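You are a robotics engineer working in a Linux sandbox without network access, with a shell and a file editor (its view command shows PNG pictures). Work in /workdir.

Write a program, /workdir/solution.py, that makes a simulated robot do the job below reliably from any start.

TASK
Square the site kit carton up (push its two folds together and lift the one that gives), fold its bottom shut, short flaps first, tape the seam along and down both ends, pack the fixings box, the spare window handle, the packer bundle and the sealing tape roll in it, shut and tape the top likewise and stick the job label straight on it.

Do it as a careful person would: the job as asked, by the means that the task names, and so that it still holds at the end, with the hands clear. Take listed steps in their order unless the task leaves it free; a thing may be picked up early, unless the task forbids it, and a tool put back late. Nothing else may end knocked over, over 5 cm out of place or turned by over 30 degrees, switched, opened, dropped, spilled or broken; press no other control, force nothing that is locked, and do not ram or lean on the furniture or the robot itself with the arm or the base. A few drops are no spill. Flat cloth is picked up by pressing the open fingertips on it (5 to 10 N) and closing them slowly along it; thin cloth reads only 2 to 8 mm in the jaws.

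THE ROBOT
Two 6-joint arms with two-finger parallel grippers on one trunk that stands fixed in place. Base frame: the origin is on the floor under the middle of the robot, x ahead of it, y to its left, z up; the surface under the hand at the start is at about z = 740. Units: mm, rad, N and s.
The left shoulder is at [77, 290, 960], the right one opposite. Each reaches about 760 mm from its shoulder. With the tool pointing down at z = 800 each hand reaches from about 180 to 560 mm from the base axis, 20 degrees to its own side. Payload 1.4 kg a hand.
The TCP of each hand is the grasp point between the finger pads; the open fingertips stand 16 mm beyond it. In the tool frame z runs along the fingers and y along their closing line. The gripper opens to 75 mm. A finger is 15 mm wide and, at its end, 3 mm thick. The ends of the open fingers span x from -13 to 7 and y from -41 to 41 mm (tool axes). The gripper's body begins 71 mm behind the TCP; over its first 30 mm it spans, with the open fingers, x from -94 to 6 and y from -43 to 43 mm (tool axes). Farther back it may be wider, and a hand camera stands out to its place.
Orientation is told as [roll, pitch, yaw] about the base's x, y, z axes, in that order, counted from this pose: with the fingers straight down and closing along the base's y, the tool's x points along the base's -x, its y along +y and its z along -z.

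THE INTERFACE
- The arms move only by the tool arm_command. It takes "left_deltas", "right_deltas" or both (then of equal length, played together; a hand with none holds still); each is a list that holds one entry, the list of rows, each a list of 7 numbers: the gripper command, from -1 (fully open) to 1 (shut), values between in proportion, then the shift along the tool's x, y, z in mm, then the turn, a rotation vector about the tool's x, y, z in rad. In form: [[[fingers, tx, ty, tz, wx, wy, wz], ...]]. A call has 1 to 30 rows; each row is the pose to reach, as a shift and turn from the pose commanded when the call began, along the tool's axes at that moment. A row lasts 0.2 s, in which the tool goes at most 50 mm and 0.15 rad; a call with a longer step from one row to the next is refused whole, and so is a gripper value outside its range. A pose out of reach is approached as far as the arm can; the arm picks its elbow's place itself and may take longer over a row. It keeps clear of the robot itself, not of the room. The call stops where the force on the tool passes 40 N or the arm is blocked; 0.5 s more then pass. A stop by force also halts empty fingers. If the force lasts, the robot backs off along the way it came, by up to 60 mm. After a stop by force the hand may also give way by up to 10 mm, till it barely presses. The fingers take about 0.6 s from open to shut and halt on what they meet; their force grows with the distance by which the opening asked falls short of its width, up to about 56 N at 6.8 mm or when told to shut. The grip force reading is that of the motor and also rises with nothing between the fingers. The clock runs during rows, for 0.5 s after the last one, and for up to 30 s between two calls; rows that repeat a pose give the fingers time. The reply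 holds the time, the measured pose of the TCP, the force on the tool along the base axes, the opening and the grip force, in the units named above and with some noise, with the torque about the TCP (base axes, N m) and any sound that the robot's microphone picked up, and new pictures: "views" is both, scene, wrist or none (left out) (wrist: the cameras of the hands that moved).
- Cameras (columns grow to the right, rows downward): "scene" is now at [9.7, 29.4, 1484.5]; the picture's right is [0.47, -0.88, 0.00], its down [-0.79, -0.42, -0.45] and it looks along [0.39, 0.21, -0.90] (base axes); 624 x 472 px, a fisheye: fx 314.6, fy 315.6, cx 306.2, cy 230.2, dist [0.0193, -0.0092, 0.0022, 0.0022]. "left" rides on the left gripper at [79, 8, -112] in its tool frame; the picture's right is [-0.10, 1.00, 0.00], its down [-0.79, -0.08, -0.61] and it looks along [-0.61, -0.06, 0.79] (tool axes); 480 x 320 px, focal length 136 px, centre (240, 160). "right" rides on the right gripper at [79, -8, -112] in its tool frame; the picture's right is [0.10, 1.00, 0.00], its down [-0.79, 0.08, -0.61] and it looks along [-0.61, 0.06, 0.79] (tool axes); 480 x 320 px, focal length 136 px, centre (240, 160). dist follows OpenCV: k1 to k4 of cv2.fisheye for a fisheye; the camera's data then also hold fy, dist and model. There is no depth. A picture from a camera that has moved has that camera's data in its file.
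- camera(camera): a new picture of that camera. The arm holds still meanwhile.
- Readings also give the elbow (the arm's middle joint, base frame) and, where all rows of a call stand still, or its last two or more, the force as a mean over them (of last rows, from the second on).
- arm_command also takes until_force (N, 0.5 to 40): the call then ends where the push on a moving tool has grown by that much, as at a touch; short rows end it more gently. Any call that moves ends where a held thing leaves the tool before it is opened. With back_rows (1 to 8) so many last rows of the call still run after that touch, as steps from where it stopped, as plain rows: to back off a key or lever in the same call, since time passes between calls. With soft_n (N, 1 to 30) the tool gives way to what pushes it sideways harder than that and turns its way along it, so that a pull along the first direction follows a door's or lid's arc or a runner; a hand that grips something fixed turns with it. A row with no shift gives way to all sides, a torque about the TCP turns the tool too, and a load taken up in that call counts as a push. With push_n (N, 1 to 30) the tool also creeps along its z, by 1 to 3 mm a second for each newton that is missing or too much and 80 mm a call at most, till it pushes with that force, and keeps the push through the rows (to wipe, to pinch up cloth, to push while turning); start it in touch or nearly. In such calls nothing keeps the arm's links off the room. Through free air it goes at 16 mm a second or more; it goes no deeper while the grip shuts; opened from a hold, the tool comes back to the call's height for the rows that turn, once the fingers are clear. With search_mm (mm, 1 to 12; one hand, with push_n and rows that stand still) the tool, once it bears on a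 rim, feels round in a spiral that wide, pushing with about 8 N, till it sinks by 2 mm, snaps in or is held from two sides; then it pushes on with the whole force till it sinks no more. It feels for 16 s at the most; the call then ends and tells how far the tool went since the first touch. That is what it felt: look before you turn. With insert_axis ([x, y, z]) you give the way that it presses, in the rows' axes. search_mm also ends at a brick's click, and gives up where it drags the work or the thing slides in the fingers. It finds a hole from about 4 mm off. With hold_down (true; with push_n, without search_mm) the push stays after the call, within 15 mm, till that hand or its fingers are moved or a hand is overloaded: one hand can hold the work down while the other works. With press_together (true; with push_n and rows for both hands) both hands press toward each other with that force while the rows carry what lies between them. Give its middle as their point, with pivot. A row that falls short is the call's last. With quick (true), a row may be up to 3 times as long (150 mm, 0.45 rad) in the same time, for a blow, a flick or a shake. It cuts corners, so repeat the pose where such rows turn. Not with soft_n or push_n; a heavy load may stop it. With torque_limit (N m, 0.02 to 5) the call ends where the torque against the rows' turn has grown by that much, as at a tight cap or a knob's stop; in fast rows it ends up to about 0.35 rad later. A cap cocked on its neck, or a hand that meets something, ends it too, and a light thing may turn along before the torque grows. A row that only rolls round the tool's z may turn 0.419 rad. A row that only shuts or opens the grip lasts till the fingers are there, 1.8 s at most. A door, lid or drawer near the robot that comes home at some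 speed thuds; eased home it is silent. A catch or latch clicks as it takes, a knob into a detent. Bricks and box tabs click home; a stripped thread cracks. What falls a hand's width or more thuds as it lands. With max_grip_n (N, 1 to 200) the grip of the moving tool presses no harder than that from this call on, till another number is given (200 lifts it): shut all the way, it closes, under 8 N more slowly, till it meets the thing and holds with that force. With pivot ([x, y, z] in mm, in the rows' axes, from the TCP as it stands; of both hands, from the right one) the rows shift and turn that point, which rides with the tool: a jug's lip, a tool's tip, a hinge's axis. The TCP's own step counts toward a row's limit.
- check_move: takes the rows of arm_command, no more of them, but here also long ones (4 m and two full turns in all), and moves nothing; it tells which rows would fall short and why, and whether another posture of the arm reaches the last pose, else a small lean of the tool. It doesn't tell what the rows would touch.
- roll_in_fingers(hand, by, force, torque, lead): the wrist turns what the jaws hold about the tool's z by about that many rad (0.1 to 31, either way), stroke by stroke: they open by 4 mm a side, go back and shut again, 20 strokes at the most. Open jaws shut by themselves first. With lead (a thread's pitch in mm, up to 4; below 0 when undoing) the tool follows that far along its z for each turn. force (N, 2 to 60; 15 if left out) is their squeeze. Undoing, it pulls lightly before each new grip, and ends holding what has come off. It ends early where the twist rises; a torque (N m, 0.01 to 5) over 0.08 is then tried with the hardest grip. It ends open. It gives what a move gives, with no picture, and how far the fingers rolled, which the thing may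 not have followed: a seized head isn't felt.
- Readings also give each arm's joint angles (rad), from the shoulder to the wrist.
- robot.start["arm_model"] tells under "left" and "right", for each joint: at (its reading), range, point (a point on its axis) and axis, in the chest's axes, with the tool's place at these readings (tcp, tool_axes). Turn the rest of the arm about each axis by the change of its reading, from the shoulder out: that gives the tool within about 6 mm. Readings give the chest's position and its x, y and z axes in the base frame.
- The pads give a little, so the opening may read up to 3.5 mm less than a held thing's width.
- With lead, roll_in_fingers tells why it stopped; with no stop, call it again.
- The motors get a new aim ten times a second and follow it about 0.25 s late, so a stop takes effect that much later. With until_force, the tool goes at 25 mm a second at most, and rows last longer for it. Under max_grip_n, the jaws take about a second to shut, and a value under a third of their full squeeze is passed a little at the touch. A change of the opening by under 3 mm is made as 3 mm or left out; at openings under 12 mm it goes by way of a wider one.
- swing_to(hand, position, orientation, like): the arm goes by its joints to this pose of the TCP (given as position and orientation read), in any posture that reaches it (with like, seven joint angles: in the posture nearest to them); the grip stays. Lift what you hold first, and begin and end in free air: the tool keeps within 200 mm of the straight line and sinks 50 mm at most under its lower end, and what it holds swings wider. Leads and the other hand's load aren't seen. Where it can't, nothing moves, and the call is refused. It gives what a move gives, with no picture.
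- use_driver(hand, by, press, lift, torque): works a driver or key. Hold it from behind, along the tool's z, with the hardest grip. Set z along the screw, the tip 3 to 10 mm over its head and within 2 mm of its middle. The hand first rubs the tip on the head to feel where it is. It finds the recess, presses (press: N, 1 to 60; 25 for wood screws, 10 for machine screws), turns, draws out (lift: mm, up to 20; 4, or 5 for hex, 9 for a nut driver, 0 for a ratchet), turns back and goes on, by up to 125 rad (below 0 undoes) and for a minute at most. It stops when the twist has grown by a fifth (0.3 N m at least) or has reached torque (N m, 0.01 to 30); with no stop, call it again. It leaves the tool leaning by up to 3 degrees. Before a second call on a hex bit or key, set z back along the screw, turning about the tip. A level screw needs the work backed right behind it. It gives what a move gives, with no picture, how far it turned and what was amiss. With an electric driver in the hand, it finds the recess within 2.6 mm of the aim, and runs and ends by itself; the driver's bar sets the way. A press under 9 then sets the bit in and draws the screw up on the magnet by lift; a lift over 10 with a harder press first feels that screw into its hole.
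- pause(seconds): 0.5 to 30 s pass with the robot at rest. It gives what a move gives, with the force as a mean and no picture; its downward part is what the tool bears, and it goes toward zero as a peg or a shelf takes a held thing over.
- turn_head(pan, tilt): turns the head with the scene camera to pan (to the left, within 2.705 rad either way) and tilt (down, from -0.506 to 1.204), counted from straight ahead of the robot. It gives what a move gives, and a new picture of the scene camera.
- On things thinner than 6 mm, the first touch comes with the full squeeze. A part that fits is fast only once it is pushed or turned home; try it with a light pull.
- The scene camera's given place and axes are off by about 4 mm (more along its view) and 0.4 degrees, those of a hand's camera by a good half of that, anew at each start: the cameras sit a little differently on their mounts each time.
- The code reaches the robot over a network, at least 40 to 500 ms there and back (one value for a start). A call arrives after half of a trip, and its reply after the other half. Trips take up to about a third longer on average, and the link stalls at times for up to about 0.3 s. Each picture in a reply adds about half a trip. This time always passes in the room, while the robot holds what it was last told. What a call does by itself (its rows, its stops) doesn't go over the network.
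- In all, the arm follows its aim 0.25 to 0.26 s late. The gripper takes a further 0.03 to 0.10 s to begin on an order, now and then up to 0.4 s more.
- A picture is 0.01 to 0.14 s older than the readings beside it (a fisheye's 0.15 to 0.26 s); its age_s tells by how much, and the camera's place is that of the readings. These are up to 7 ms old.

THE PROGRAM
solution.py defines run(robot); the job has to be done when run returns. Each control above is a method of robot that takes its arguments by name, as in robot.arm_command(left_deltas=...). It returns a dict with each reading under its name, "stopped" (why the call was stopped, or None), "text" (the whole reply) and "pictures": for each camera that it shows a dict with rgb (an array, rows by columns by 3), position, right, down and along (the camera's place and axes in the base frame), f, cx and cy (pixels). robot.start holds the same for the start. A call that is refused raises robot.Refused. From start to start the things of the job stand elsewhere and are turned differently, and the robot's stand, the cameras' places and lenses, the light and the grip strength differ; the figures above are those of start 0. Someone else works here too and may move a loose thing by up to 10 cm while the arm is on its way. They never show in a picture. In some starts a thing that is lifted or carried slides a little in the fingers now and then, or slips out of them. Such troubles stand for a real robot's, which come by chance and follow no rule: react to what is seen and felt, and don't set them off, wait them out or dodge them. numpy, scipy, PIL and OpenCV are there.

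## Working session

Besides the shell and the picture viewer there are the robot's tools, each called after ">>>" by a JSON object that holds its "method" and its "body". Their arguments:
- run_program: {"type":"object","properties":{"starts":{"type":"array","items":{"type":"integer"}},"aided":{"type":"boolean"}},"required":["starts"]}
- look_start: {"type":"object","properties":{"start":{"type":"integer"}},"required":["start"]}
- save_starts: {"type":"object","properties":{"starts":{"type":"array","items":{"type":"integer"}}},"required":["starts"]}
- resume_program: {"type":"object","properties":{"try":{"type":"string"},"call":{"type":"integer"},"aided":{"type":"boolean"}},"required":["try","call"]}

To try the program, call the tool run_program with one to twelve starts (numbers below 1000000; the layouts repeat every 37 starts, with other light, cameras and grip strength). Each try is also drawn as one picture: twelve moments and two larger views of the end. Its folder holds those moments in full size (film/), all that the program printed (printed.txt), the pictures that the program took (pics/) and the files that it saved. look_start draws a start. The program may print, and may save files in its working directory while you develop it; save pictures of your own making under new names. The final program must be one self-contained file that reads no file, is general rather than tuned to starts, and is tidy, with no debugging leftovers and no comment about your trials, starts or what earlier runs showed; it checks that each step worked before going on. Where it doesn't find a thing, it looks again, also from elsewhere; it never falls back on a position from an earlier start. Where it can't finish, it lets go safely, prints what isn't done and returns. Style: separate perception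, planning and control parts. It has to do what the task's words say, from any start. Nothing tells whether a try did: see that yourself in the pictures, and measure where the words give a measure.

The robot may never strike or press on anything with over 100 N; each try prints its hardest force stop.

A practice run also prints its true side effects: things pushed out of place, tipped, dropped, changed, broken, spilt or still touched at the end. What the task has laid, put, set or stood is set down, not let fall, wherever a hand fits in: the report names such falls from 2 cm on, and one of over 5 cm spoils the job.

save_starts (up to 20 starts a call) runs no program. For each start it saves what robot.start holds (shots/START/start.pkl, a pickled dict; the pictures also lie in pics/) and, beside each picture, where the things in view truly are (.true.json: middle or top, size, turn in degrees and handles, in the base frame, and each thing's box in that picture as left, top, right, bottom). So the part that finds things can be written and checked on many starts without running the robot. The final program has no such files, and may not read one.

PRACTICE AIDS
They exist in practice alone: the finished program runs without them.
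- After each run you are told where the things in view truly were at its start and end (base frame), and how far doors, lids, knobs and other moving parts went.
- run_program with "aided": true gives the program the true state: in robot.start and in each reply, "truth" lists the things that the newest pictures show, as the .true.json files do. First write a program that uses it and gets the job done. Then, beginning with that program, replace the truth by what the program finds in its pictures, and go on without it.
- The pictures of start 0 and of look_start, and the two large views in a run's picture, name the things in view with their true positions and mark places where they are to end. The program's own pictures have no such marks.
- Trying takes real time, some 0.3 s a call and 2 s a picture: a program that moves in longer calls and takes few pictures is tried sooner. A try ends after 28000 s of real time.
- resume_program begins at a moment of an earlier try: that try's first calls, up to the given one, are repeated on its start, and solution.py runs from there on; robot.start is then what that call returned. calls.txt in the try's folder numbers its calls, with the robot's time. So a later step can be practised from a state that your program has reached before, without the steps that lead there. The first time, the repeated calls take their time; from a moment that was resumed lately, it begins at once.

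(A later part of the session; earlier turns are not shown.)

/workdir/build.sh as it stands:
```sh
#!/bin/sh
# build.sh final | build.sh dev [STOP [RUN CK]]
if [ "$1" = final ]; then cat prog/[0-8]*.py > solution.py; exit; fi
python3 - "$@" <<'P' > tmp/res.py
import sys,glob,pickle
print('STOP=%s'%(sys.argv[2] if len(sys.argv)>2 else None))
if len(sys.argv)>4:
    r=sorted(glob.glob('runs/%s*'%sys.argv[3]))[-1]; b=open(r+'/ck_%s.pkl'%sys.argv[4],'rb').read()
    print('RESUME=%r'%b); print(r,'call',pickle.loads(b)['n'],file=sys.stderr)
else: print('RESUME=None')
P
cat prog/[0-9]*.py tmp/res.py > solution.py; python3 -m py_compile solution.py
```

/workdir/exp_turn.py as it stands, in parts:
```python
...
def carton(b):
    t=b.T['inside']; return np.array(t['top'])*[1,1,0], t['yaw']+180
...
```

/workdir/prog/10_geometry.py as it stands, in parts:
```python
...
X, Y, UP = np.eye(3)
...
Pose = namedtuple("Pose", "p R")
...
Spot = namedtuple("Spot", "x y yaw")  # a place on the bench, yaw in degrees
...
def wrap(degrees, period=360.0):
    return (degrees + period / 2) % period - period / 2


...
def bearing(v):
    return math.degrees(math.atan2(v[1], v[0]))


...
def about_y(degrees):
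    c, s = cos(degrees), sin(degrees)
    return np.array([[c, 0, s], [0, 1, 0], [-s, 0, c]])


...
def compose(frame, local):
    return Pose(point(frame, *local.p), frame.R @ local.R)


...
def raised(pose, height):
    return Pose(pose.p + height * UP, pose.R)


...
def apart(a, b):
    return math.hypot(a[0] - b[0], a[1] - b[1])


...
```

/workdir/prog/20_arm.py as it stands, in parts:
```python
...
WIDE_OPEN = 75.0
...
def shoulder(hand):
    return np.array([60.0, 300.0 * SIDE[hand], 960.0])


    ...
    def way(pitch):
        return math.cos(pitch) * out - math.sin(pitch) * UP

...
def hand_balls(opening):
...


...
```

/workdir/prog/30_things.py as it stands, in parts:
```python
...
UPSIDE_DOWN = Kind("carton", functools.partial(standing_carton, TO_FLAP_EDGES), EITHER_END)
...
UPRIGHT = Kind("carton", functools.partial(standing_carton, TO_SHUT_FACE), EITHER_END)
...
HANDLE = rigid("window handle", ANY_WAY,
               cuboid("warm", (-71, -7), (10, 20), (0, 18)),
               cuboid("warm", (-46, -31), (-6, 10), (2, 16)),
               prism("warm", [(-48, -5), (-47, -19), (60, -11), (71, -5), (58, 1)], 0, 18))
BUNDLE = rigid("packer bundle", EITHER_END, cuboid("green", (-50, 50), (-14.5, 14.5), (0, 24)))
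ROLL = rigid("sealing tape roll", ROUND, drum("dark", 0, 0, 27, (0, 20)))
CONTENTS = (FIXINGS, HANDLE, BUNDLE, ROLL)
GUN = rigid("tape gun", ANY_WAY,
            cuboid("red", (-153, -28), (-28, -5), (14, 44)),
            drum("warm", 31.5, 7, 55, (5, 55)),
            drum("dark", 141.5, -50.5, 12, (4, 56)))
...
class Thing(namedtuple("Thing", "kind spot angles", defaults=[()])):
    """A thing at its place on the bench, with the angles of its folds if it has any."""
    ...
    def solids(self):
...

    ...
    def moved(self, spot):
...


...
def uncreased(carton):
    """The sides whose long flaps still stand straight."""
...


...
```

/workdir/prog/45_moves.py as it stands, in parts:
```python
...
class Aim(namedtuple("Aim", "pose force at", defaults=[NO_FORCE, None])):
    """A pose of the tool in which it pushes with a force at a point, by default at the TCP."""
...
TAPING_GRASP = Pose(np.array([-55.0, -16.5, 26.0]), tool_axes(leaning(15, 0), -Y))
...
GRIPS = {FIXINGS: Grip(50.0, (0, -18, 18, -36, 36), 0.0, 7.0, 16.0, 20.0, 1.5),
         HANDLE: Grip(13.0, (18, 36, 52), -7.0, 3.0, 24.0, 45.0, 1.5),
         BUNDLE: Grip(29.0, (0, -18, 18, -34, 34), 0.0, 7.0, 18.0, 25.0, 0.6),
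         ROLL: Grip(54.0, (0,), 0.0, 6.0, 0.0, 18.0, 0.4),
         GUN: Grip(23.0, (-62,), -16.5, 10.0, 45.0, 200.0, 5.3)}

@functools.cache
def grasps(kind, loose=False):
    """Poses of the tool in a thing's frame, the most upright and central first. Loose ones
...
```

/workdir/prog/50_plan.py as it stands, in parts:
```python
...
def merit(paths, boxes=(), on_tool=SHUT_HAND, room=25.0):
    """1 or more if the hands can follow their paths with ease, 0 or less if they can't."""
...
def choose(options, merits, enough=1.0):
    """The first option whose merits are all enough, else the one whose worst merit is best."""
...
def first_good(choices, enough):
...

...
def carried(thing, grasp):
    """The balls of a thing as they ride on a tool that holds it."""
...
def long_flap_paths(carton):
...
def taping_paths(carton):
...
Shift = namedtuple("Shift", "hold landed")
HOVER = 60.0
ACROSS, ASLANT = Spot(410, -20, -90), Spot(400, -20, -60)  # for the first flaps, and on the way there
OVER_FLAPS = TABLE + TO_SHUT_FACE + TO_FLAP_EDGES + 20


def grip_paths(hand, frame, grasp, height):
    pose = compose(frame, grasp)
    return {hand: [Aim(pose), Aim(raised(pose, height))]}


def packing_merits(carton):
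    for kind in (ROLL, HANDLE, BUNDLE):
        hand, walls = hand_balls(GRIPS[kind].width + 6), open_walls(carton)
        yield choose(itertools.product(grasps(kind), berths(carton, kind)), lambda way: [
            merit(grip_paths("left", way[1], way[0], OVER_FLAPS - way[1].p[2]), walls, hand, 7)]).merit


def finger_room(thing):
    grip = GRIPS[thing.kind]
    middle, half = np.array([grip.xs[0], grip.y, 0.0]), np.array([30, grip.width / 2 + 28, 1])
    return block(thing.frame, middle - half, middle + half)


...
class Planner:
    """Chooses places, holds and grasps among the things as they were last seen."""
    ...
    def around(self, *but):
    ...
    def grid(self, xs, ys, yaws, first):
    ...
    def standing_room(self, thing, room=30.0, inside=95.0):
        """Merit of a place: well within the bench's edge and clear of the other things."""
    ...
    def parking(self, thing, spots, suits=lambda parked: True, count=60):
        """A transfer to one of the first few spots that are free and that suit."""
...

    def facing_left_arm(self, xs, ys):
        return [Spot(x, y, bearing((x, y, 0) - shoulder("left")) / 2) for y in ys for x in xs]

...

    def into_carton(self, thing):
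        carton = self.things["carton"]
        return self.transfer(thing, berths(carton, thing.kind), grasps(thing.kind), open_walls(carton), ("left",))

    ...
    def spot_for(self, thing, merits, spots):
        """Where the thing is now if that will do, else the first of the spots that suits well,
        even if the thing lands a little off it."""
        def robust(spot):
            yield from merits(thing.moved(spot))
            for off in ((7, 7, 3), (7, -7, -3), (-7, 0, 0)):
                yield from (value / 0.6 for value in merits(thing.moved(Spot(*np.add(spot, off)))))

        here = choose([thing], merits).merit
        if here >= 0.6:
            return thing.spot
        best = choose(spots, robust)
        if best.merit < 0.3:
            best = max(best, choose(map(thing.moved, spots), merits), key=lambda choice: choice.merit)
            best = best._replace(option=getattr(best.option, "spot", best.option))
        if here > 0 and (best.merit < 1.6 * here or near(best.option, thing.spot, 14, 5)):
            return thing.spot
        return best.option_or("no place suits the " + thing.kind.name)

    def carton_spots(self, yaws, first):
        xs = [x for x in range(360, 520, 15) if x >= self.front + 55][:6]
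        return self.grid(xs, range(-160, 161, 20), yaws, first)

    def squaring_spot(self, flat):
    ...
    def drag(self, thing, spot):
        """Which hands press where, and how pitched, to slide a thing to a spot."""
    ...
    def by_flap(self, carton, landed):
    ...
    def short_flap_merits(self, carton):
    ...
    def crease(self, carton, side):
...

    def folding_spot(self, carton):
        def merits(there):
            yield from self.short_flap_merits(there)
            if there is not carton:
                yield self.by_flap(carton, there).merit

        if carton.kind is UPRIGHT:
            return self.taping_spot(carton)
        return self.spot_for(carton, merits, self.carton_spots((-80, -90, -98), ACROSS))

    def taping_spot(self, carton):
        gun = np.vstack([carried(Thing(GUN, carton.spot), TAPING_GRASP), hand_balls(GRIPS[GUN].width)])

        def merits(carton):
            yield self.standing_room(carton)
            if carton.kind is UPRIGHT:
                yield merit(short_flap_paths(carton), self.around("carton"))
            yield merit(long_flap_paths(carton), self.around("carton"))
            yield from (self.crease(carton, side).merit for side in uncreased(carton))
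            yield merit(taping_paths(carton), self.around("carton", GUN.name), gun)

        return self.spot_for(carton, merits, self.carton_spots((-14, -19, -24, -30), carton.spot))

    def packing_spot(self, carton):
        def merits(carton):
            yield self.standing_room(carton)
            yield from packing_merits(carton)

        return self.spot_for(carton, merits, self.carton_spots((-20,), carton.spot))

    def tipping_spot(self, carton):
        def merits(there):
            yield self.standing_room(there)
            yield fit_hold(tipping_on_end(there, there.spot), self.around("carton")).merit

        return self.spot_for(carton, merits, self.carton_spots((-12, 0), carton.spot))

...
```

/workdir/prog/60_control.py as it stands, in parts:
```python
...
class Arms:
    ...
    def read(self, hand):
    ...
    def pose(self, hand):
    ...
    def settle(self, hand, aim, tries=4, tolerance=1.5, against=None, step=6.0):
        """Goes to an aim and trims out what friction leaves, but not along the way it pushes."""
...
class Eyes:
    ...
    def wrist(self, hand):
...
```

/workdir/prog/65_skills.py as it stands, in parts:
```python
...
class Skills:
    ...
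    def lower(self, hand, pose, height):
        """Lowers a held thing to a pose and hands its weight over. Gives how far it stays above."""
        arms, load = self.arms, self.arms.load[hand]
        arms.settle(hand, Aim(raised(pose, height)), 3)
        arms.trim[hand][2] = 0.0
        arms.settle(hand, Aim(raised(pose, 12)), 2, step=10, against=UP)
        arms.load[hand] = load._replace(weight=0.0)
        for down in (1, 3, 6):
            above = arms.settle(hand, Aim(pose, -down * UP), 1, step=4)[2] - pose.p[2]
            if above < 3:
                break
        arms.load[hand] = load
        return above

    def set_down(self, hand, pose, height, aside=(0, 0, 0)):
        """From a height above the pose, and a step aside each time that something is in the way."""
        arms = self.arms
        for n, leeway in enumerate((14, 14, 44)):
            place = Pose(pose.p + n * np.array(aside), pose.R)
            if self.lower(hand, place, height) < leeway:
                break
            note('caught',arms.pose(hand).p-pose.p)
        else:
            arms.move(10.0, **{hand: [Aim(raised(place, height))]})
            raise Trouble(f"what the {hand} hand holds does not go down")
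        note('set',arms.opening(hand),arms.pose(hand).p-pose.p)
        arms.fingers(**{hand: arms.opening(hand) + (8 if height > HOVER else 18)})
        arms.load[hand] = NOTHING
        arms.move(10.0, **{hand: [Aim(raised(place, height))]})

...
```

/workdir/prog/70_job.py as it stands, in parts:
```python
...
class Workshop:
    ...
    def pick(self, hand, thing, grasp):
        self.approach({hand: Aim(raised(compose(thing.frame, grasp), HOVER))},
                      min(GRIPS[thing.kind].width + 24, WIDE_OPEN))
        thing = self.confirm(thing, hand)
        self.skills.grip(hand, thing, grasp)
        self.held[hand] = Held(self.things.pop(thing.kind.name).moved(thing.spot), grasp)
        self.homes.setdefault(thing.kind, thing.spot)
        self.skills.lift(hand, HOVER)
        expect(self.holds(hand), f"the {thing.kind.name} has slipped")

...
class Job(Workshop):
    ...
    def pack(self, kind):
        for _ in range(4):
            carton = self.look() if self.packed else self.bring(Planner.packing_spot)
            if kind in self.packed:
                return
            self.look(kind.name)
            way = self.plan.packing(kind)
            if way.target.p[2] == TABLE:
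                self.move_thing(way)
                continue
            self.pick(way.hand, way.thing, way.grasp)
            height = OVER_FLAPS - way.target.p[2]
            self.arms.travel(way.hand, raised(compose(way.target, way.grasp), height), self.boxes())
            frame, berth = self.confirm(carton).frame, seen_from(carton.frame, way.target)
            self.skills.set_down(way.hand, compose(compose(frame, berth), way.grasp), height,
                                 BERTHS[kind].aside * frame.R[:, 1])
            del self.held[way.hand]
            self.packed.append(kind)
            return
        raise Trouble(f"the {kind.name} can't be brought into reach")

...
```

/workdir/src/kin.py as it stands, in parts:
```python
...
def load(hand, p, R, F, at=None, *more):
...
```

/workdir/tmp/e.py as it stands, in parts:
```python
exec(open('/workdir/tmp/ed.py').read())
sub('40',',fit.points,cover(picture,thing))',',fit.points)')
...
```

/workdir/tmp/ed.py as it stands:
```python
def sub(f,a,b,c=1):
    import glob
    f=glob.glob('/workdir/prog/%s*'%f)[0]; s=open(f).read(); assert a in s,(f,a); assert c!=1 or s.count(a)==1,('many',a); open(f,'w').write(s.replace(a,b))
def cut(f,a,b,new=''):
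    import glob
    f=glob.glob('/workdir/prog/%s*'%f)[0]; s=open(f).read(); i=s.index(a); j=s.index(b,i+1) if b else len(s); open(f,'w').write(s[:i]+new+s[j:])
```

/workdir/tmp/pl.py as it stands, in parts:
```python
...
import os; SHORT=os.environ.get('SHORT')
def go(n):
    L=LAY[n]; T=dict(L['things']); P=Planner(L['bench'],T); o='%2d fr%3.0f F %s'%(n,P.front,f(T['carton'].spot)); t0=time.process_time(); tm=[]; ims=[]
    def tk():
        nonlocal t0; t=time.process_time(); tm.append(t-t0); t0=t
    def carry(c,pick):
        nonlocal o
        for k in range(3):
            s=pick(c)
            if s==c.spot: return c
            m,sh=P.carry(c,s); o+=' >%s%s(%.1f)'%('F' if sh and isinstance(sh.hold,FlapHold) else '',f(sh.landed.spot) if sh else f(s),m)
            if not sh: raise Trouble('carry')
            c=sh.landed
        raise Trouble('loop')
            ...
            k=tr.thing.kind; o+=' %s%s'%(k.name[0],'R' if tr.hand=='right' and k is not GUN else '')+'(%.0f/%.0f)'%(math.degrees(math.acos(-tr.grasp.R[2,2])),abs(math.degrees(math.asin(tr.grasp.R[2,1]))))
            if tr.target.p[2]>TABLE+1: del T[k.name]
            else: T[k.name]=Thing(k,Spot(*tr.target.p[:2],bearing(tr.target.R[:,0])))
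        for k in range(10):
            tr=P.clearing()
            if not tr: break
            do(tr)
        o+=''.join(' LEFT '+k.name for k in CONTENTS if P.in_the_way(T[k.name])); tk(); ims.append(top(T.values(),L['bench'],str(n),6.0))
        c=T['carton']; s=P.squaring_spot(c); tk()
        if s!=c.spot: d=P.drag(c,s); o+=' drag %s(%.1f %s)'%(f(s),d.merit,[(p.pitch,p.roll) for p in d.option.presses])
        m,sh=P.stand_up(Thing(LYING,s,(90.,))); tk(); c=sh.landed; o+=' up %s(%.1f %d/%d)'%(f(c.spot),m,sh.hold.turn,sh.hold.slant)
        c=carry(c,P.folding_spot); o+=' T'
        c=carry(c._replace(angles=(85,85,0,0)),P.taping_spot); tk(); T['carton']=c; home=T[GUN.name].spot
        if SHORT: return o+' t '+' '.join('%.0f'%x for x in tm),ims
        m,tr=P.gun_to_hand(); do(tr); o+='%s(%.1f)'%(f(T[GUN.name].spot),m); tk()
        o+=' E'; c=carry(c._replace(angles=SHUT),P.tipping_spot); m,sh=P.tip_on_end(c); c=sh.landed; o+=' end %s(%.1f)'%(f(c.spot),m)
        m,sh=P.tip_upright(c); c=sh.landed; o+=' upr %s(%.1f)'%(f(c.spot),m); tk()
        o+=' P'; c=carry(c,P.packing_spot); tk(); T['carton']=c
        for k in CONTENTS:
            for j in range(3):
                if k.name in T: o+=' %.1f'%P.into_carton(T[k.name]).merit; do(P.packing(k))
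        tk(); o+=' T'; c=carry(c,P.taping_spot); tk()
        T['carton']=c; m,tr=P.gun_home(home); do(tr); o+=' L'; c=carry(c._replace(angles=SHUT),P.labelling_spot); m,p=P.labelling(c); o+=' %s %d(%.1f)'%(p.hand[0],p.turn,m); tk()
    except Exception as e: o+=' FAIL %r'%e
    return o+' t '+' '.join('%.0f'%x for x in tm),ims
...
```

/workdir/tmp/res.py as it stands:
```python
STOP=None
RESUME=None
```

```bash
cd /workdir; cat > tmp/e1.py <<'E'
exec(open('tmp/ed.py').read())
sub('50','HOVER = 60.0\n','')
sub('45','''@functools.cache
def grasps(''','''HOVER = 60.0


def above(pose, height):
    """Over a pose. High up, a tool that points straight down is pitched out to spare the wrist."""
    pitch = np.interp(height, (HOVER, 150), (0, 16)) if abs(pose.R[2, 0]) < 0.1 else 0
    return Pose(pose.p + height * UP, pose.R @ about_y(-pitch))


@functools.cache
def grasps(''')
sub('50','return {hand: [Aim(pose), Aim(raised(pose, height))]}','return {hand: [Aim(pose), Aim(above(pose, height))]}')
sub('65','arms.settle(hand, Aim(raised(pose, height)), 3)','arms.settle(hand, Aim(above(pose, height)), 3)')
sub('65','Aim(raised(place, height))','Aim(above(place, height))',0)
sub('65','''            above = arms.settle(hand, Aim(pose, -down * UP), 1, step=4)[2] - pose.p[2]
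            if above < 3:
                break
        arms.load[hand] = load
        return above''','''            left = arms.settle(hand, Aim(pose, -down * UP), 1, step=4)[2] - pose.p[2]
            if left < 3:
                break
        arms.load[hand] = load
        return left''')
sub('70','raised(compose(way.target, way.grasp), height)','above(compose(way.target, way.grasp), height)')
sub('50','    for kind in (ROLL, HANDLE, BUNDLE):','    for kind in CONTENTS:')
sub('50','grip.width / 2 + 28, 1])','grip.width / 2 + 24, 1])')
sub('70','min(GRIPS[thing.kind].width + 24, WIDE_OPEN))','min(GRIPS[thing.kind].width + 22, WIDE_OPEN))')
cut('50','    def facing_left_arm(','    def into_carton(','''    def facing_left_arm(self, xs, ys, turn=0.0):
        return [Spot(x, y, bearing((x, y, 0) - shoulder("left")) / 2 + turn) for y in ys for x in xs]

    def store(self, thing):
        """Spots to the left of where the carton is worked on, from the bench's corner outwards."""
        spots = self.facing_left_arm(range(int(self.front) + 30, 590, 14), range(min(int(self.left) - 16, 400), 150, -7))
        return sorted((spot for spot in spots if not self.in_the_way(thing.moved(spot), 6)),
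                      key=lambda spot: 0.6 * spot.x - spot.y)

    def in_the_way(self, thing, margin=0.0):
        nearest = min(solid.points[:, 1].min() for solid in thing.solids())
        return nearest < np.clip(self.left - 190, 130, 215) + margin

    def askew(self, thing):
        """How far the handle is turned from the only way round that it can be packed."""
        wanted, = self.facing_left_arm(thing.spot[:1], thing.spot[1:2])
        return wrap(thing.spot.yaw - wanted.yaw) if thing.kind is HANDLE else 0.0

    def clearing(self):
        """The next transfer or drag that makes room for the work, or None if there is none."""
        def away(thing):
            return apart(thing.spot, shoulder("left"))

        def ways():
            for thing in strays:
                yield self.parking(thing, self.store(thing), count=120)
            for thing in (thing for thing in strays if away(thing) > 500 or abs(self.askew(thing)) > 85):
                spots = self.facing_left_arm(range(int(self.front) + 30, 480, 20), range(140, -41, -20),
                                             np.clip(self.askew(thing), -70, 70))
                yield self.parking(thing, spots, count=150)
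                for aside in (40, 20, 0, -20, 60, -40) if away(thing) > 450 else ():
                    yield self.drag(thing, Spot(thing.spot.x - 110, thing.spot.y + aside, thing.spot.yaw))

        items = [self.things[kind.name] for kind in CONTENTS]
        strays = [thing for thing in items
                  if self.in_the_way(thing) or away(thing) > 570 or abs(self.askew(thing)) > 65]
        return first_good(ways(), 0.5).option

''')
cut('50','    def folding_spot(','    def tipping_spot(','''    def folding_spot(self, carton):
        def merits(there):
            yield from self.short_flap_merits(there)
            if there is not carton and carton.kind is UPSIDE_DOWN:
                yield self.by_flap(carton, there).merit

        if carton.kind is UPRIGHT:
            return self.spot_for(carton, merits, self.carton_spots((-14, -19, -24), ALONG))
        return self.spot_for(carton, merits, self.carton_spots((-80, -90, -98), ACROSS))

    def taping_spot(self, carton):
        gun = np.vstack([carried(Thing(GUN, carton.spot), TAPING_GRASP), hand_balls(GRIPS[GUN].width)])

        def merits(carton):
            yield self.standing_room(carton, inside=80.0)
            yield merit(long_flap_paths(carton), self.around("carton"))
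            yield from (self.crease(carton, side).merit for side in uncreased(carton))
            yield merit(taping_paths(carton), self.around("carton", GUN.name), gun, 18)

        return self.spot_for(carton, merits, self.carton_spots((-14, -19, -24, -30), ALONG))

    def packing_spot(self, carton):
        def merits(carton):
            yield self.standing_room(carton, 40, 62.0)
            yield from packing_merits(carton)

        return self.spot_for(carton, merits, self.carton_spots((-20,), carton.spot))

''')
sub('50','''ACROSS, ASLANT = Spot(410, -20, -90), Spot(400, -20, -60)  # for the first flaps, and on the way there
''','''ACROSS, ASLANT = Spot(410, -20, -90), Spot(400, -20, -60)  # for the first flaps, and on the way there
ALONG = Spot(435, -40, -19)  # for the other flaps and for the tape
''')
sub('50','''        xs = [x for x in range(360, 520, 15) if x >= self.front + 55][:6]
        return self.grid(xs,''','''        xs = range(max(360, int(self.front) + 60), 520, 15)[:7]
        return self.grid(xs,''')
sub('50','''        best = choose(spots, robust)
        if best.merit < 0.3:
            best = max(best, choose(map(thing.moved, spots), merits), key=lambda choice: choice.merit)
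            best = best._replace(option=getattr(best.option, "spot", best.option))
''','''        best = choose(spots, robust)
        if best.merit < 0.3:
            best = choose(spots, lambda spot: merits(thing.moved(spot)))
''')
s=open('tmp/pl.py').read()
s=s.replace("tk(); o+=' T'; c=carry(c,P.taping_spot); tk()","tk(); o+=' S'; c=carry(c,P.folding_spot); o+=' T'; c=carry(c._replace(angles=(85,85,0,0)),P.taping_spot); tk()")
s=s.replace("            if s==c.spot: return c\n","            if s==c.spot:\n                if LAST[0]<0.6: o+=' !!%.1f'%LAST[0]\n                return c\n")
s=s.replace("def go(n):","""LAST=[1]; _sf=Planner.spot_for
def sf(self,thing,merits,spots):
    r=_sf(self,thing,merits,spots); LAST[0]=min(merits(thing if r==thing.spot else thing.moved(r))); return r
Planner.spot_for=sf
def go(n):""")
s=s.replace("c=T['carton']; s=P.squaring_spot(c); tk()","if SHORT=='2': return o,ims\n        c=T['carton']; s=P.squaring_spot(c); tk(); o+=' !!%.1f'%LAST[0] if LAST[0]<0.6 else ''")
open('tmp/pl.py','w').write(s)
E
python3 tmp/e1.py; SHORT=2 OMP_NUM_THREADS=1 python3 tmp/pl.py | cut -c1-9,25-
```

```text
 0 fr259 w(0/0) p(0/0) s(0/0)
 1 fr207  f(0/0) w(0/0) p(0/0) s(0/0)
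 2 fr258  f(0/0) w(0/0) pR(31/9) s(0/0)
 3 fr313 f(0/0) p(15/0)
 4 fr257 f(0/0) w(0/0) p(15/0)
 5 fr222 f(0/0) p(0/0) s(0/0) wR(15/0) w(0/0)
 6 fr308  w(32/12) p(0/0) s(0/0)
 7 fr314 f(8/8) p(0/0) s(0/0) w(28/24) w(0/0)
 8 fr265 f(15/0) w(15/0) p(18/18) s(0/0)
 9 fr263  f(0/0) w(46/12) p(0/0)
10 fr313 f(0/0) w(0/0) p(30/0) s(0/0)
11 fr363 f(30/0) w(0/0) p(0/0) s(15/0)
12 fr265 f(0/0) p(0/0) s(0/0) w(15/0) w(0/0)
13 fr367 f(15/0) w(12/12) p(0/0)
14 fr209 f(0/0) w(12/12) s(0/0)
15 fr367 f(30/0) w(12/12) p(0/0) s(0/0)
16 fr264 f(0/0) w(0/0) p(0/0) s(0/0)
17 fr368 f(0/0) w(30/0) s(45/0) DRAGl p(30/0)
18 fr259 f(0/0) w(0/0) p(0/0) s(0/0)
19 fr212 f(0/0) p(0/0) s(0/0)
20 fr218 f(0/0) w(0/0) p(0/0)
21 fr215 f(0/0) p(0/0) w(24/24) w(0/0)
22 fr309 f(0/0) p(0/0) s(0/0) wR(15/0) w(0/0)
23 fr260 f(0/0) w(30/0) p(0/0) s(0/0)
24 fr267 f(0/0) w(15/0) s(0/0)
25 fr260 f(0/0) w(32/12) p(0/0) s(0/0)
26 fr212 f(0/0) wR(32/12) p(0/0) s(0/0)
27 fr258 f(0/0) wR(0/0) p(15/0) s(0/0)
28 fr261  f(0/0) w(30/0) p(0/0) s(0/0)
29 fr268  f(8/8) w(0/0) p(0/0) s(0/0)
30 fr311  f(0/0) p(0/0) s(0/0) w(0/0) w(0/0)
31 fr220 f(0/0) w(0/0) s(0/0)
32 fr315 f(0/0) w(45/0) pR(46/9) s(0/0)
33 fr365  f(0/0) p(15/0) s(0/0) wR(45/0) w(0/0)
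34 fr317 f(8/8) p(0/0) s(30/0) w(0/0) w(0/0)
35 fr210 f(0/0) w(15/0) p(0/0) s(0/0)
36 fr315 f(0/0) w(19/12) s(0/0)
```

```bash
cd /workdir; OMP_NUM_THREADS=1 timeout 575 python3 tmp/pl.py > tmp/pl.txt; wc -l tmp/pl.txt; grep -c . tmp/pl.txt; grep 'FAIL\|!!' tmp/pl.txt | sed 's/ F .*up / up /' | cut -c1-400; awk '{for(i=1;i<=NF;i++) if($i=="t"){s=0;m=0;for(j=i+1;j<=NF;j++){s+=$j;if($j>m)m=$j}; printf "%s:%d/%d ",$1,s,m}}' tmp/pl.txt
```

```text
37 tmp/pl.txt
37
 1 fr207 up 405, -20,-90(1.4 52/24) T >F375,-160,-24(5.3) t(0/0)507,-525, 48(1.8) E >435,-140,  0(1.3) end 420, -80,-12(1.5) upr 405, -80,-20(1.5) P >360, 140,-20(1.0) 1.0 f(18/0) 1.0 w(18/0) 1.0 p(40/0) 1.1 s(0/0) S >450,-160,-24(1.0) T >405, -60,-30(1.4) !!0.3 t(0/0) L l -45(1.5) t 1 0 0 4 0 1 7 0 15 0
 5 fr222 up 405, -20,-90(1.3 52/30) T >F390,-120,-24(5.3) t(15/0)421,-650, 31(2.3) E >450,-100,-12(1.8) end 420, -60,-12(1.3) upr 405, -60,-20(1.5) P >375, -40,-20(1.3) 1.0 f(18/0) 1.0 w(18/0) 0.0 p(0/0) 0.6 p(40/0) 1.1 s(0/0) S >450, -60,-24(1.0) T >420, -20,-30(0.7) !!0.5 t(15/0) L l -30(1.1) t 4 0 0 2 0 1 3 1 12 0
 8 fr265 up 375, -20,-90(1.0 52/30) T >F360,-160,-19(4.4) !!0.5 t(23/22)414,-675, 28(1.7) E >375,  80,-12(0.5) !!0.5 end 405,  60,-12(0.9) upr 375,  40,-20(1.0) P 1.0 f(18/0) 1.0 w(18/0) 1.0 p(40/0) 1.1 s(0/0) S >390,  80,-24(1.1) T >420, 120,-19(0.9) t(15/0) L l 30(1.2) t 1 2 0 4 0 3 0 0 3 0
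11 fr363 up 437, -20,-80(2.2 52/16) T >F422,-100,-19(5.8) !!0.5 t(32/11)462,-625, 36(1.2) E >467,-100,-12(1.2) end 497, -40,-12(1.1) upr 467, -40,-20(1.2) P >437,  40,-20(0.6) 1.0 f(18/0) 1.0 w(18/0) 1.0 p(40/0) 1.1 s(0/0) S T t(30/0) L r 30(1.2) t 1 0 0 4 0 0 3 0 0 0
13 fr367 up 441, -20,-80(1.8 52/16) T >F426,  20,-24(5.2) !!0.5 t(30/0)491,-575, 42(1.8) E >471,  20,-12(1.2) end 501,   0,-12(1.1) upr 471,   0,-20(1.2) P >441,  80,-20(0.6) 0.9 f(18/0) 1.0 w(18/0) 1.0 p(40/0) 1.1 s(0/0) S >456, -40,-24(0.9) T t(15/0) L l 0(1.3) t 1 0 0 4 0 0 5 0 0 0
15 fr367 up 441, -20,-80(2.5 52/16) T >F426,   0,-24(5.2) !!0.5 t(37/22)441,-650, 32(1.5) E >471,   0,-12(1.2) end 501,   0,-12(1.1) upr 471,   0,-20(1.2) P >426, 100,-20(0.4) 1.0 f(18/0) 1.0 w(18/0) 1.0 p(40/0) 1.1 s(0/0) S >456, -40,-24(0.9) T t(45/0) L l -45(1.0) t 1 0 0 4 0 0 6 0 0 0
17 fr368 up 443, -20,-80(1.3 52/8) T >F428,   0,-24(4.9) !!0.5 t(15/0)493,-575, 43(1.0) E >473,   0,-12(1.2) end 503,   0,-12(1.1) upr 473,   0,-20(1.2) P >443,  60,-20(0.7) 1.0 f(18/0) 1.0 w(18/0) 1.0 p(40/0) 1.1 s(0/0) S >458, -40,-24(0.9) T t(15/0) L l -15(1.3) t 1 0 0 4 0 0 4 0 0 0
26 fr212 up 405, -20,-90(1.3 52/30) T >F405,-100,-24(5.3) t(30/0)412,-675, 28(1.9) E >450,-100,-12(1.2) end 420, -60,-12(1.3) upr 405, -80,-20(1.3) P >360, -40,-20(1.0) 1.0 f(18/0) 1.0 w(18/0) 1.0 p(40/0) 1.1 s(0/0) S >450,-100,-24(1.0) T >405, -80,-19(1.3) !!0.3 t(15/0) L >390, 140,-25(0.9) r 60(1.1) t 1 0 0 1 0 0 3 0 6 3
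31 fr220 up 375, -20,-90(1.7 42/30) T >F405,-120,-19(4.4) t(0/0)494,-550, 45(1.8) E >420,-160,  0(1.3) end 405, -80,  0(1.2) upr 405,-120,-20(1.3) P >360,  60,-20(0.5) !!0.4 0.6 f(9/0) 1.0 w(18/0) 1.0 p(40/0) 1.1 s(0/0) S >450,-140,-24(0.6) T >420,-100,-24(0.6) t(0/0) L l -60(2.0) t 1 2 0 1 0 1 7 0 2 0
33 fr365 up 439, -20,-80(2.2 52/16) T >F424,  20,-24(5.5) !!0.5 t(46/11)439,-650, 32(2.4) E >469,  20,-12(1.1) end 499, -20,-12(1.1) upr 469, -20,-20(1.2) P >439,  40,-20(0.6) 1.0 f(18/0) 1.0 w(18/0) 1.0 p(40/0) 1.1 s(0/0) S T t(45/0) L l -60(1.5) t 3 0 0 4 0 1 3 0 0 0
35 fr210 up 405, -20,-90(1.6 52/24) T >F405, -60,-19(5.3) t(0/0)384,-675, 26(2.1) E >435,-120,  0(1.0) end 420, -60,-12(1.5) upr 405, -60,-20(1.0) P >360,  60,-20(1.0) 1.0 f(18/0) 1.0 w(18/0) 0.0 p(0/0) 0.9 p(40/0) 1.1 s(0/0) S >450,-100,-24(1.0) T !!0.5 t(0/0) L >435,-160,  0(2.1) l -45(1.5) t 1 0 0 0 0 1 4 1 3 2
0:5/4 1:28/15 2:4/2 3:6/6 4:5/4 5:23/12 6:6/5 7:11/5 8:13/4 9:5/3 10:8/6 11:8/4 12:8/3 13:10/5 14:6/3 15:11/6 16:7/6 17:9/4 18:8/7 19:9/3 20:8/4 21:10/6 22:9/4 23:7/5 24:2/1 25:7/5 26:14/6 27:6/3 28:13/6 29:6/2 30:8/5 31:14/7 32:6/3 33:11/4 34:8/5 35:12/4 36:18/7 
```

```bash
cd /workdir; sed -i 's/^TRIES=3/TRIES=4/' prog/95_exp.py; cp prog/95_exp.py tmp/95_base.py; ./build.sh dev; python3 -m pyflakes solution.py 2>/dev/null | grep -v redefin | head
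```

```text
(no output)
```

>>> {"method": "run_program", "body": {"starts": [185,186,187,192,193,196,202,207,208,211,216,218], "aided": true}}

```text
start 185: the program ran to its end; ended at 199 s after 92 calls; force stops 0; side effects: none; picture: runs/076_start185/film.png
truly, at the start (base frame, mm): site kit carton middle [486.0, -177.0, 742.0], turned -76.0 degrees; fixings box middle [465.0, 310.0, 756.0], turned -94.0 degrees; site kit carton inside top [445.0, -188.0, 818.0], turned -76.0 degrees; spare window handle middle [479.0, 86.0, 749.0], turned -72.0 degrees; packer bundle middle [347.0, 34.0, 752.0], turned -8.0 degrees; sealing tape roll middle [350.0, 180.0, 750.0], turned 130.0 degrees; job label middle [600.0, 109.0, 815.0], turned -117.0 degrees; site kit carton left bottom flap middle [397.0, -163.0, 748.0], turned to 0.0 degrees (shut 90.0, open 0.0); site kit carton front bottom flap middle [402.0, -198.0, 742.0], turned to 0.0 degrees (shut 90.0, open 0.0); site kit carton left wall middle [477.0, -143.0, 748.0], turned to 2.0 degrees (shut 90.0, open 0.0); site kit carton back bottom flap middle [439.0, -344.0, 751.0], turned to 0.0 degrees (shut 90.0, open 0.0); site kit carton back wall middle [522.0, -323.0, 751.0], turned to 178.0 degrees (shut 90.0, open 0.0); site kit carton left top flap middle [557.0, -123.0, 748.0], turned to 0.0 degrees (shut 90.0, open 0.0); site kit carton back top flap middle [606.0, -301.0, 751.0], turned to 0.0 degrees (shut 90.0, open 0.0); label feeder middle [623.0, 97.0, 777.0], turned -117.0 degrees
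truly, at the end (base frame, mm): site kit carton middle [486.0, -177.0, 742.0], turned -76.0 degrees; fixings box middle [465.0, 310.0, 756.0], turned -94.0 degrees; site kit carton inside top [445.0, -188.0, 818.0], turned -76.0 degrees; spare window handle middle [347.0, 403.0, 749.0], turned 9.0 degrees; packer bundle middle [319.0, 340.0, 752.0], turned 4.0 degrees; sealing tape roll middle [306.0, 269.0, 750.0], turned 127.0 degrees; job label middle [600.0, 109.0, 815.0], turned -117.0 degrees; site kit carton right bottom flap middle [451.0, -377.0, 744.0], turned to -0.0 degrees (shut 90.0, open 0.0)
truly, parts that move: site kit carton left bottom flap turns from 90 (shut) to 0 (open) degrees: 0 at the start, 0 to 0 on the way, 0 at the end; site kit carton front bottom flap turns from 90 (shut) to 0 (open) degrees: 0 at the start, 0 to 0 on the way, 0 at the end; site kit carton left wall turns from 90 (shut) to 0 (open) degrees: 2 at the start, 2 to 2 on the way, 2 at the end; site kit carton back bottom flap turns from 90 (shut) to 0 (open) degrees: 0 at the start, 0 to 0 on the way, 0 at the end; site kit carton back wall turns from 90 (shut) to 0 (open) degrees: 178 at the start, 178 to 178 on the way, 178 at the end; site kit carton left top flap turns from 90 (shut) to 0 (open) degrees: 0 at the start, 0 to 0 on the way, 0 at the end; site kit carton back top flap turns from 90 (shut) to 0 (open) degrees: 0 at the start, 0 to 0 on the way, 0 at the end; site kit carton front top flap turns from 90 (shut) to 0 (open) degrees: 0 at the start, 0 to 0 on the way, 0 at the end
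#92 FAILED in 1 make room PicklingError("Can't pickle <class '<run_path>.Kind'>: import of module '<run_path>' failed")
    pickle.dump(dict(state(job),at=k),open('ck_%d.pkl'%k,'wb'))

start 186: the program ran to its end; ended at 318 s after 135 calls; force stops 0; side effects: none; picture: runs/076_start186/film.png
truly, at the start (base frame, mm): fixings box middle [315.0, 66.0, 756.0], turned 29.0 degrees; site kit carton inside top [439.0, -61.0, 818.0], turned -103.0 degrees; spare window handle middle [501.0, 311.0, 749.0], turned 83.0 degrees; packer bundle middle [262.0, 224.0, 752.0], turned 74.0 degrees; sealing tape roll middle [438.0, 157.0, 750.0], turned 148.0 degrees; job label middle [602.0, 171.0, 815.0], turned -109.0 degrees; site kit carton front bottom flap middle [396.0, -50.0, 742.0], turned to 0.0 degrees (shut 90.0, open 0.0); site kit carton left bottom flap middle [408.0, -17.0, 748.0], turned to 0.0 degrees (shut 90.0, open 0.0); site kit carton back bottom flap middle [362.0, -196.0, 751.0], turned to 0.0 degrees (shut 90.0, open 0.0); site kit carton left wall middle [488.0, -36.0, 748.0], turned to 2.0 degrees (shut 90.0, open 0.0); site kit carton back wall middle [446.0, -216.0, 751.0], turned to 178.0 degrees (shut 90.0, open 0.0); label feeder middle [627.0, 163.0, 777.0], turned -109.0 degrees; site kit carton left top flap middle [569.0, -55.0, 748.0], turned to 0.0 degrees (shut 90.0, open 0.0); site kit carton back top flap middle [530.0, -236.0, 751.0], turned to 0.0 degrees (shut 90.0, open 0.0)
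truly, at the end (base frame, mm): site kit carton middle [480.0, -70.0, 742.0], turned -103.0 degrees; fixings box middle [302.0, 405.0, 756.0], turned 12.0 degrees; site kit carton inside top [439.0, -61.0, 818.0], turned -103.0 degrees; spare window handle middle [292.0, 338.0, 749.0], turned 5.0 degrees; packer bundle middle [427.0, 403.0, 752.0], turned -171.0 degrees; sealing tape roll middle [520.0, 401.0, 750.0], turned 148.0 degrees; job label middle [602.0, 171.0, 815.0], turned -109.0 degrees
truly, parts that move: site kit carton front bottom flap turns from 90 (shut) to 0 (open) degrees: 0 at the start, 0 to 0 on the way, 0 at the end; site kit carton left bottom flap turns from 90 (shut) to 0 (open) degrees: 0 at the start, 0 to 0 on the way, 0 at the end; site kit carton back bottom flap turns from 90 (shut) to 0 (open) degrees: 0 at the start, 0 to 0 on the way, 0 at the end; site kit carton left wall turns from 90 (shut) to 0 (open) degrees: 2 at the start, 2 to 2 on the way, 2 at the end; site kit carton back wall turns from 90 (shut) to 0 (open) degrees: 178 at the start, 178 to 178 on the way, 178 at the end; site kit carton left top flap turns from 90 (shut) to 0 (open) degrees: 0 at the start, 0 to 0 on the way, 0 at the end; site kit carton back top flap turns from 90 (shut) to 0 (open) degrees: 0 at the start, 0 to 0 on the way, 0 at the end; site kit carton front top flap turns from 90 (shut) to 0 (open) degrees: 0 at the start, 0 to 0 on the way, 0 at the end
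#34 TROUBLE the fixings box has been moved
#47 TROUBLE stopped in row 7 (left hand): the held thing left the tool; the commanded pose is now the measured one
#135 FAILED in 1 make room PicklingError("Can't pickle <class '<run_path>.Kind'>: import of module '<run_path>' failed")
    pickle.dump(dict(state(job),at=k),open('ck_%d.pkl'%k,'wb'))

start 187: the program ran to its end; ended at 338 s after 143 calls; force stops 0; side effects: none; picture: runs/076_start187/film.png
truly, at the start (base frame, mm): site kit carton middle [487.0, -290.0, 742.0], turned -106.0 degrees; fixings box middle [452.0, -3.0, 756.0], turned 96.0 degrees; site kit carton inside top [446.0, -278.0, 818.0], turned -106.0 degrees; spare window handle middle [436.0, 196.0, 749.0], turned -125.0 degrees; packer bundle middle [585.0, -119.0, 752.0], turned -153.0 degrees; sealing tape roll middle [341.0, -33.0, 750.0], turned -51.0 degrees; job label middle [633.0, 48.0, 815.0], turned -55.0 degrees; site kit carton left bottom flap middle [418.0, -233.0, 748.0], turned to 0.0 degrees (shut 90.0, open 0.0); site kit carton front bottom flap middle [404.0, -266.0, 742.0], turned to 0.0 degrees (shut 90.0, open 0.0); site kit carton left wall middle [497.0, -256.0, 748.0], turned to 2.0 degrees (shut 90.0, open 0.0); site kit carton back bottom flap middle [362.0, -410.0, 751.0], turned to 0.0 degrees (shut 90.0, open 0.0); site kit carton back wall middle [445.0, -434.0, 751.0], turned to 178.0 degrees (shut 90.0, open 0.0); site kit carton left top flap middle [576.0, -279.0, 748.0], turned to 0.0 degrees (shut 90.0, open 0.0); site kit carton back top flap middle [528.0, -458.0, 751.0], turned to 0.0 degrees (shut 90.0, open 0.0)
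truly, at the end (base frame, mm): fixings box middle [325.0, 328.0, 756.0], turned -178.0 degrees; site kit carton inside top [446.0, -278.0, 818.0], turned -106.0 degrees; spare window handle middle [478.0, 348.0, 749.0], turned 2.0 degrees; packer bundle middle [326.0, 258.0, 752.0], turned 176.0 degrees; sealing tape roll middle [419.0, 277.0, 750.0], turned -61.0 degrees; job label middle [633.0, 48.0, 815.0], turned -55.0 degrees; site kit carton right bottom flap middle [356.0, -445.0, 744.0], turned to -0.0 degrees (shut 90.0, open 0.0); site kit carton back bottom flap middle [362.0, -410.0, 751.0], turned to 0.0 degrees (shut 90.0, open 0.0); red tape gun middle [433.0, -625.0, 769.0], turned 9.0 degrees; site kit carton back wall middle [445.0, -434.0, 751.0], turned to 178.0 degrees (shut 90.0, open 0.0)
truly, parts that move: site kit carton left bottom flap turns from 90 (shut) to 0 (open) degrees: 0 at the start, 0 to 0 on the way, 0 at the end; site kit carton front bottom flap turns from 90 (shut) to 0 (open) degrees: 0 at the start, 0 to 0 on the way, 0 at the end; site kit carton left wall turns from 90 (shut) to 0 (open) degrees: 2 at the start, 2 to 2 on the way, 2 at the end; site kit carton back bottom flap turns from 90 (shut) to 0 (open) degrees: 0 at the start, 0 to 0 on the way, 0 at the end; site kit carton back wall turns from 90 (shut) to 0 (open) degrees: 178 at the start, 178 to 178 on the way, 178 at the end; site kit carton left top flap turns from 90 (shut) to 0 (open) degrees: 0 at the start, 0 to 0 on the way, 0 at the end; site kit carton back top flap turns from 90 (shut) to 0 (open) degrees: 0 at the start, 0 to 0 on the way, 0 at the end; site kit carton front top flap turns from 90 (shut) to 0 (open) degrees: 0 at the start, 0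 to 0 on the way, 0 at the end
#143 FAILED in 1 make room PicklingError("Can't pickle <class '<run_path>.Kind'>: import of module '<run_path>' failed")
    pickle.dump(dict(state(job),at=k),open('ck_%d.pkl'%k,'wb'))

start 192: the program ran to its end; ended at 297 s after 136 calls; force stops 0; side effects: none; picture: runs/076_start192/film.png
truly, at the start (base frame, mm): fixings box middle [514.0, 23.0, 756.0], turned 47.0 degrees; site kit carton inside top [460.0, -277.0, 818.0], turned 26.0 degrees; spare window handle middle [380.0, 291.0, 749.0], turned -179.0 degrees; packer bundle middle [509.0, 171.0, 752.0], turned -42.0 degrees; sealing tape roll middle [374.0, 71.0, 750.0], turned -166.0 degrees; job label middle [657.0, 30.0, 815.0], turned -87.0 degrees; site kit carton left top flap middle [374.0, -180.0, 748.0], turned to 0.0 degrees (shut 90.0, open 0.0); site kit carton left wall middle [410.0, -255.0, 748.0], turned to 2.0 degrees (shut 90.0, open 0.0); site kit carton front top flap middle [404.0, -162.0, 742.0], turned to 0.0 degrees (shut 90.0, open 0.0); site kit carton left bottom flap middle [446.0, -329.0, 748.0], turned to 0.0 degrees (shut 90.0, open 0.0); site kit carton front bottom flap middle [480.0, -317.0, 742.0], turned to 0.0 degrees (shut 90.0, open 0.0); site kit carton back top flap middle [539.0, -96.0, 751.0], turned to 0.0 degrees (shut 90.0, open 0.0); site kit carton back wall middle [576.0, -173.0, 751.0], turned to 178.0 degrees (shut 90.0, open 0.0); site kit carton back bottom flap middle [614.0, -251.0, 751.0], turned to 0.0 degrees (shut 90.0, open 0.0); label feeder middle [683.0, 31.0, 777.0], turned -87.0 degrees
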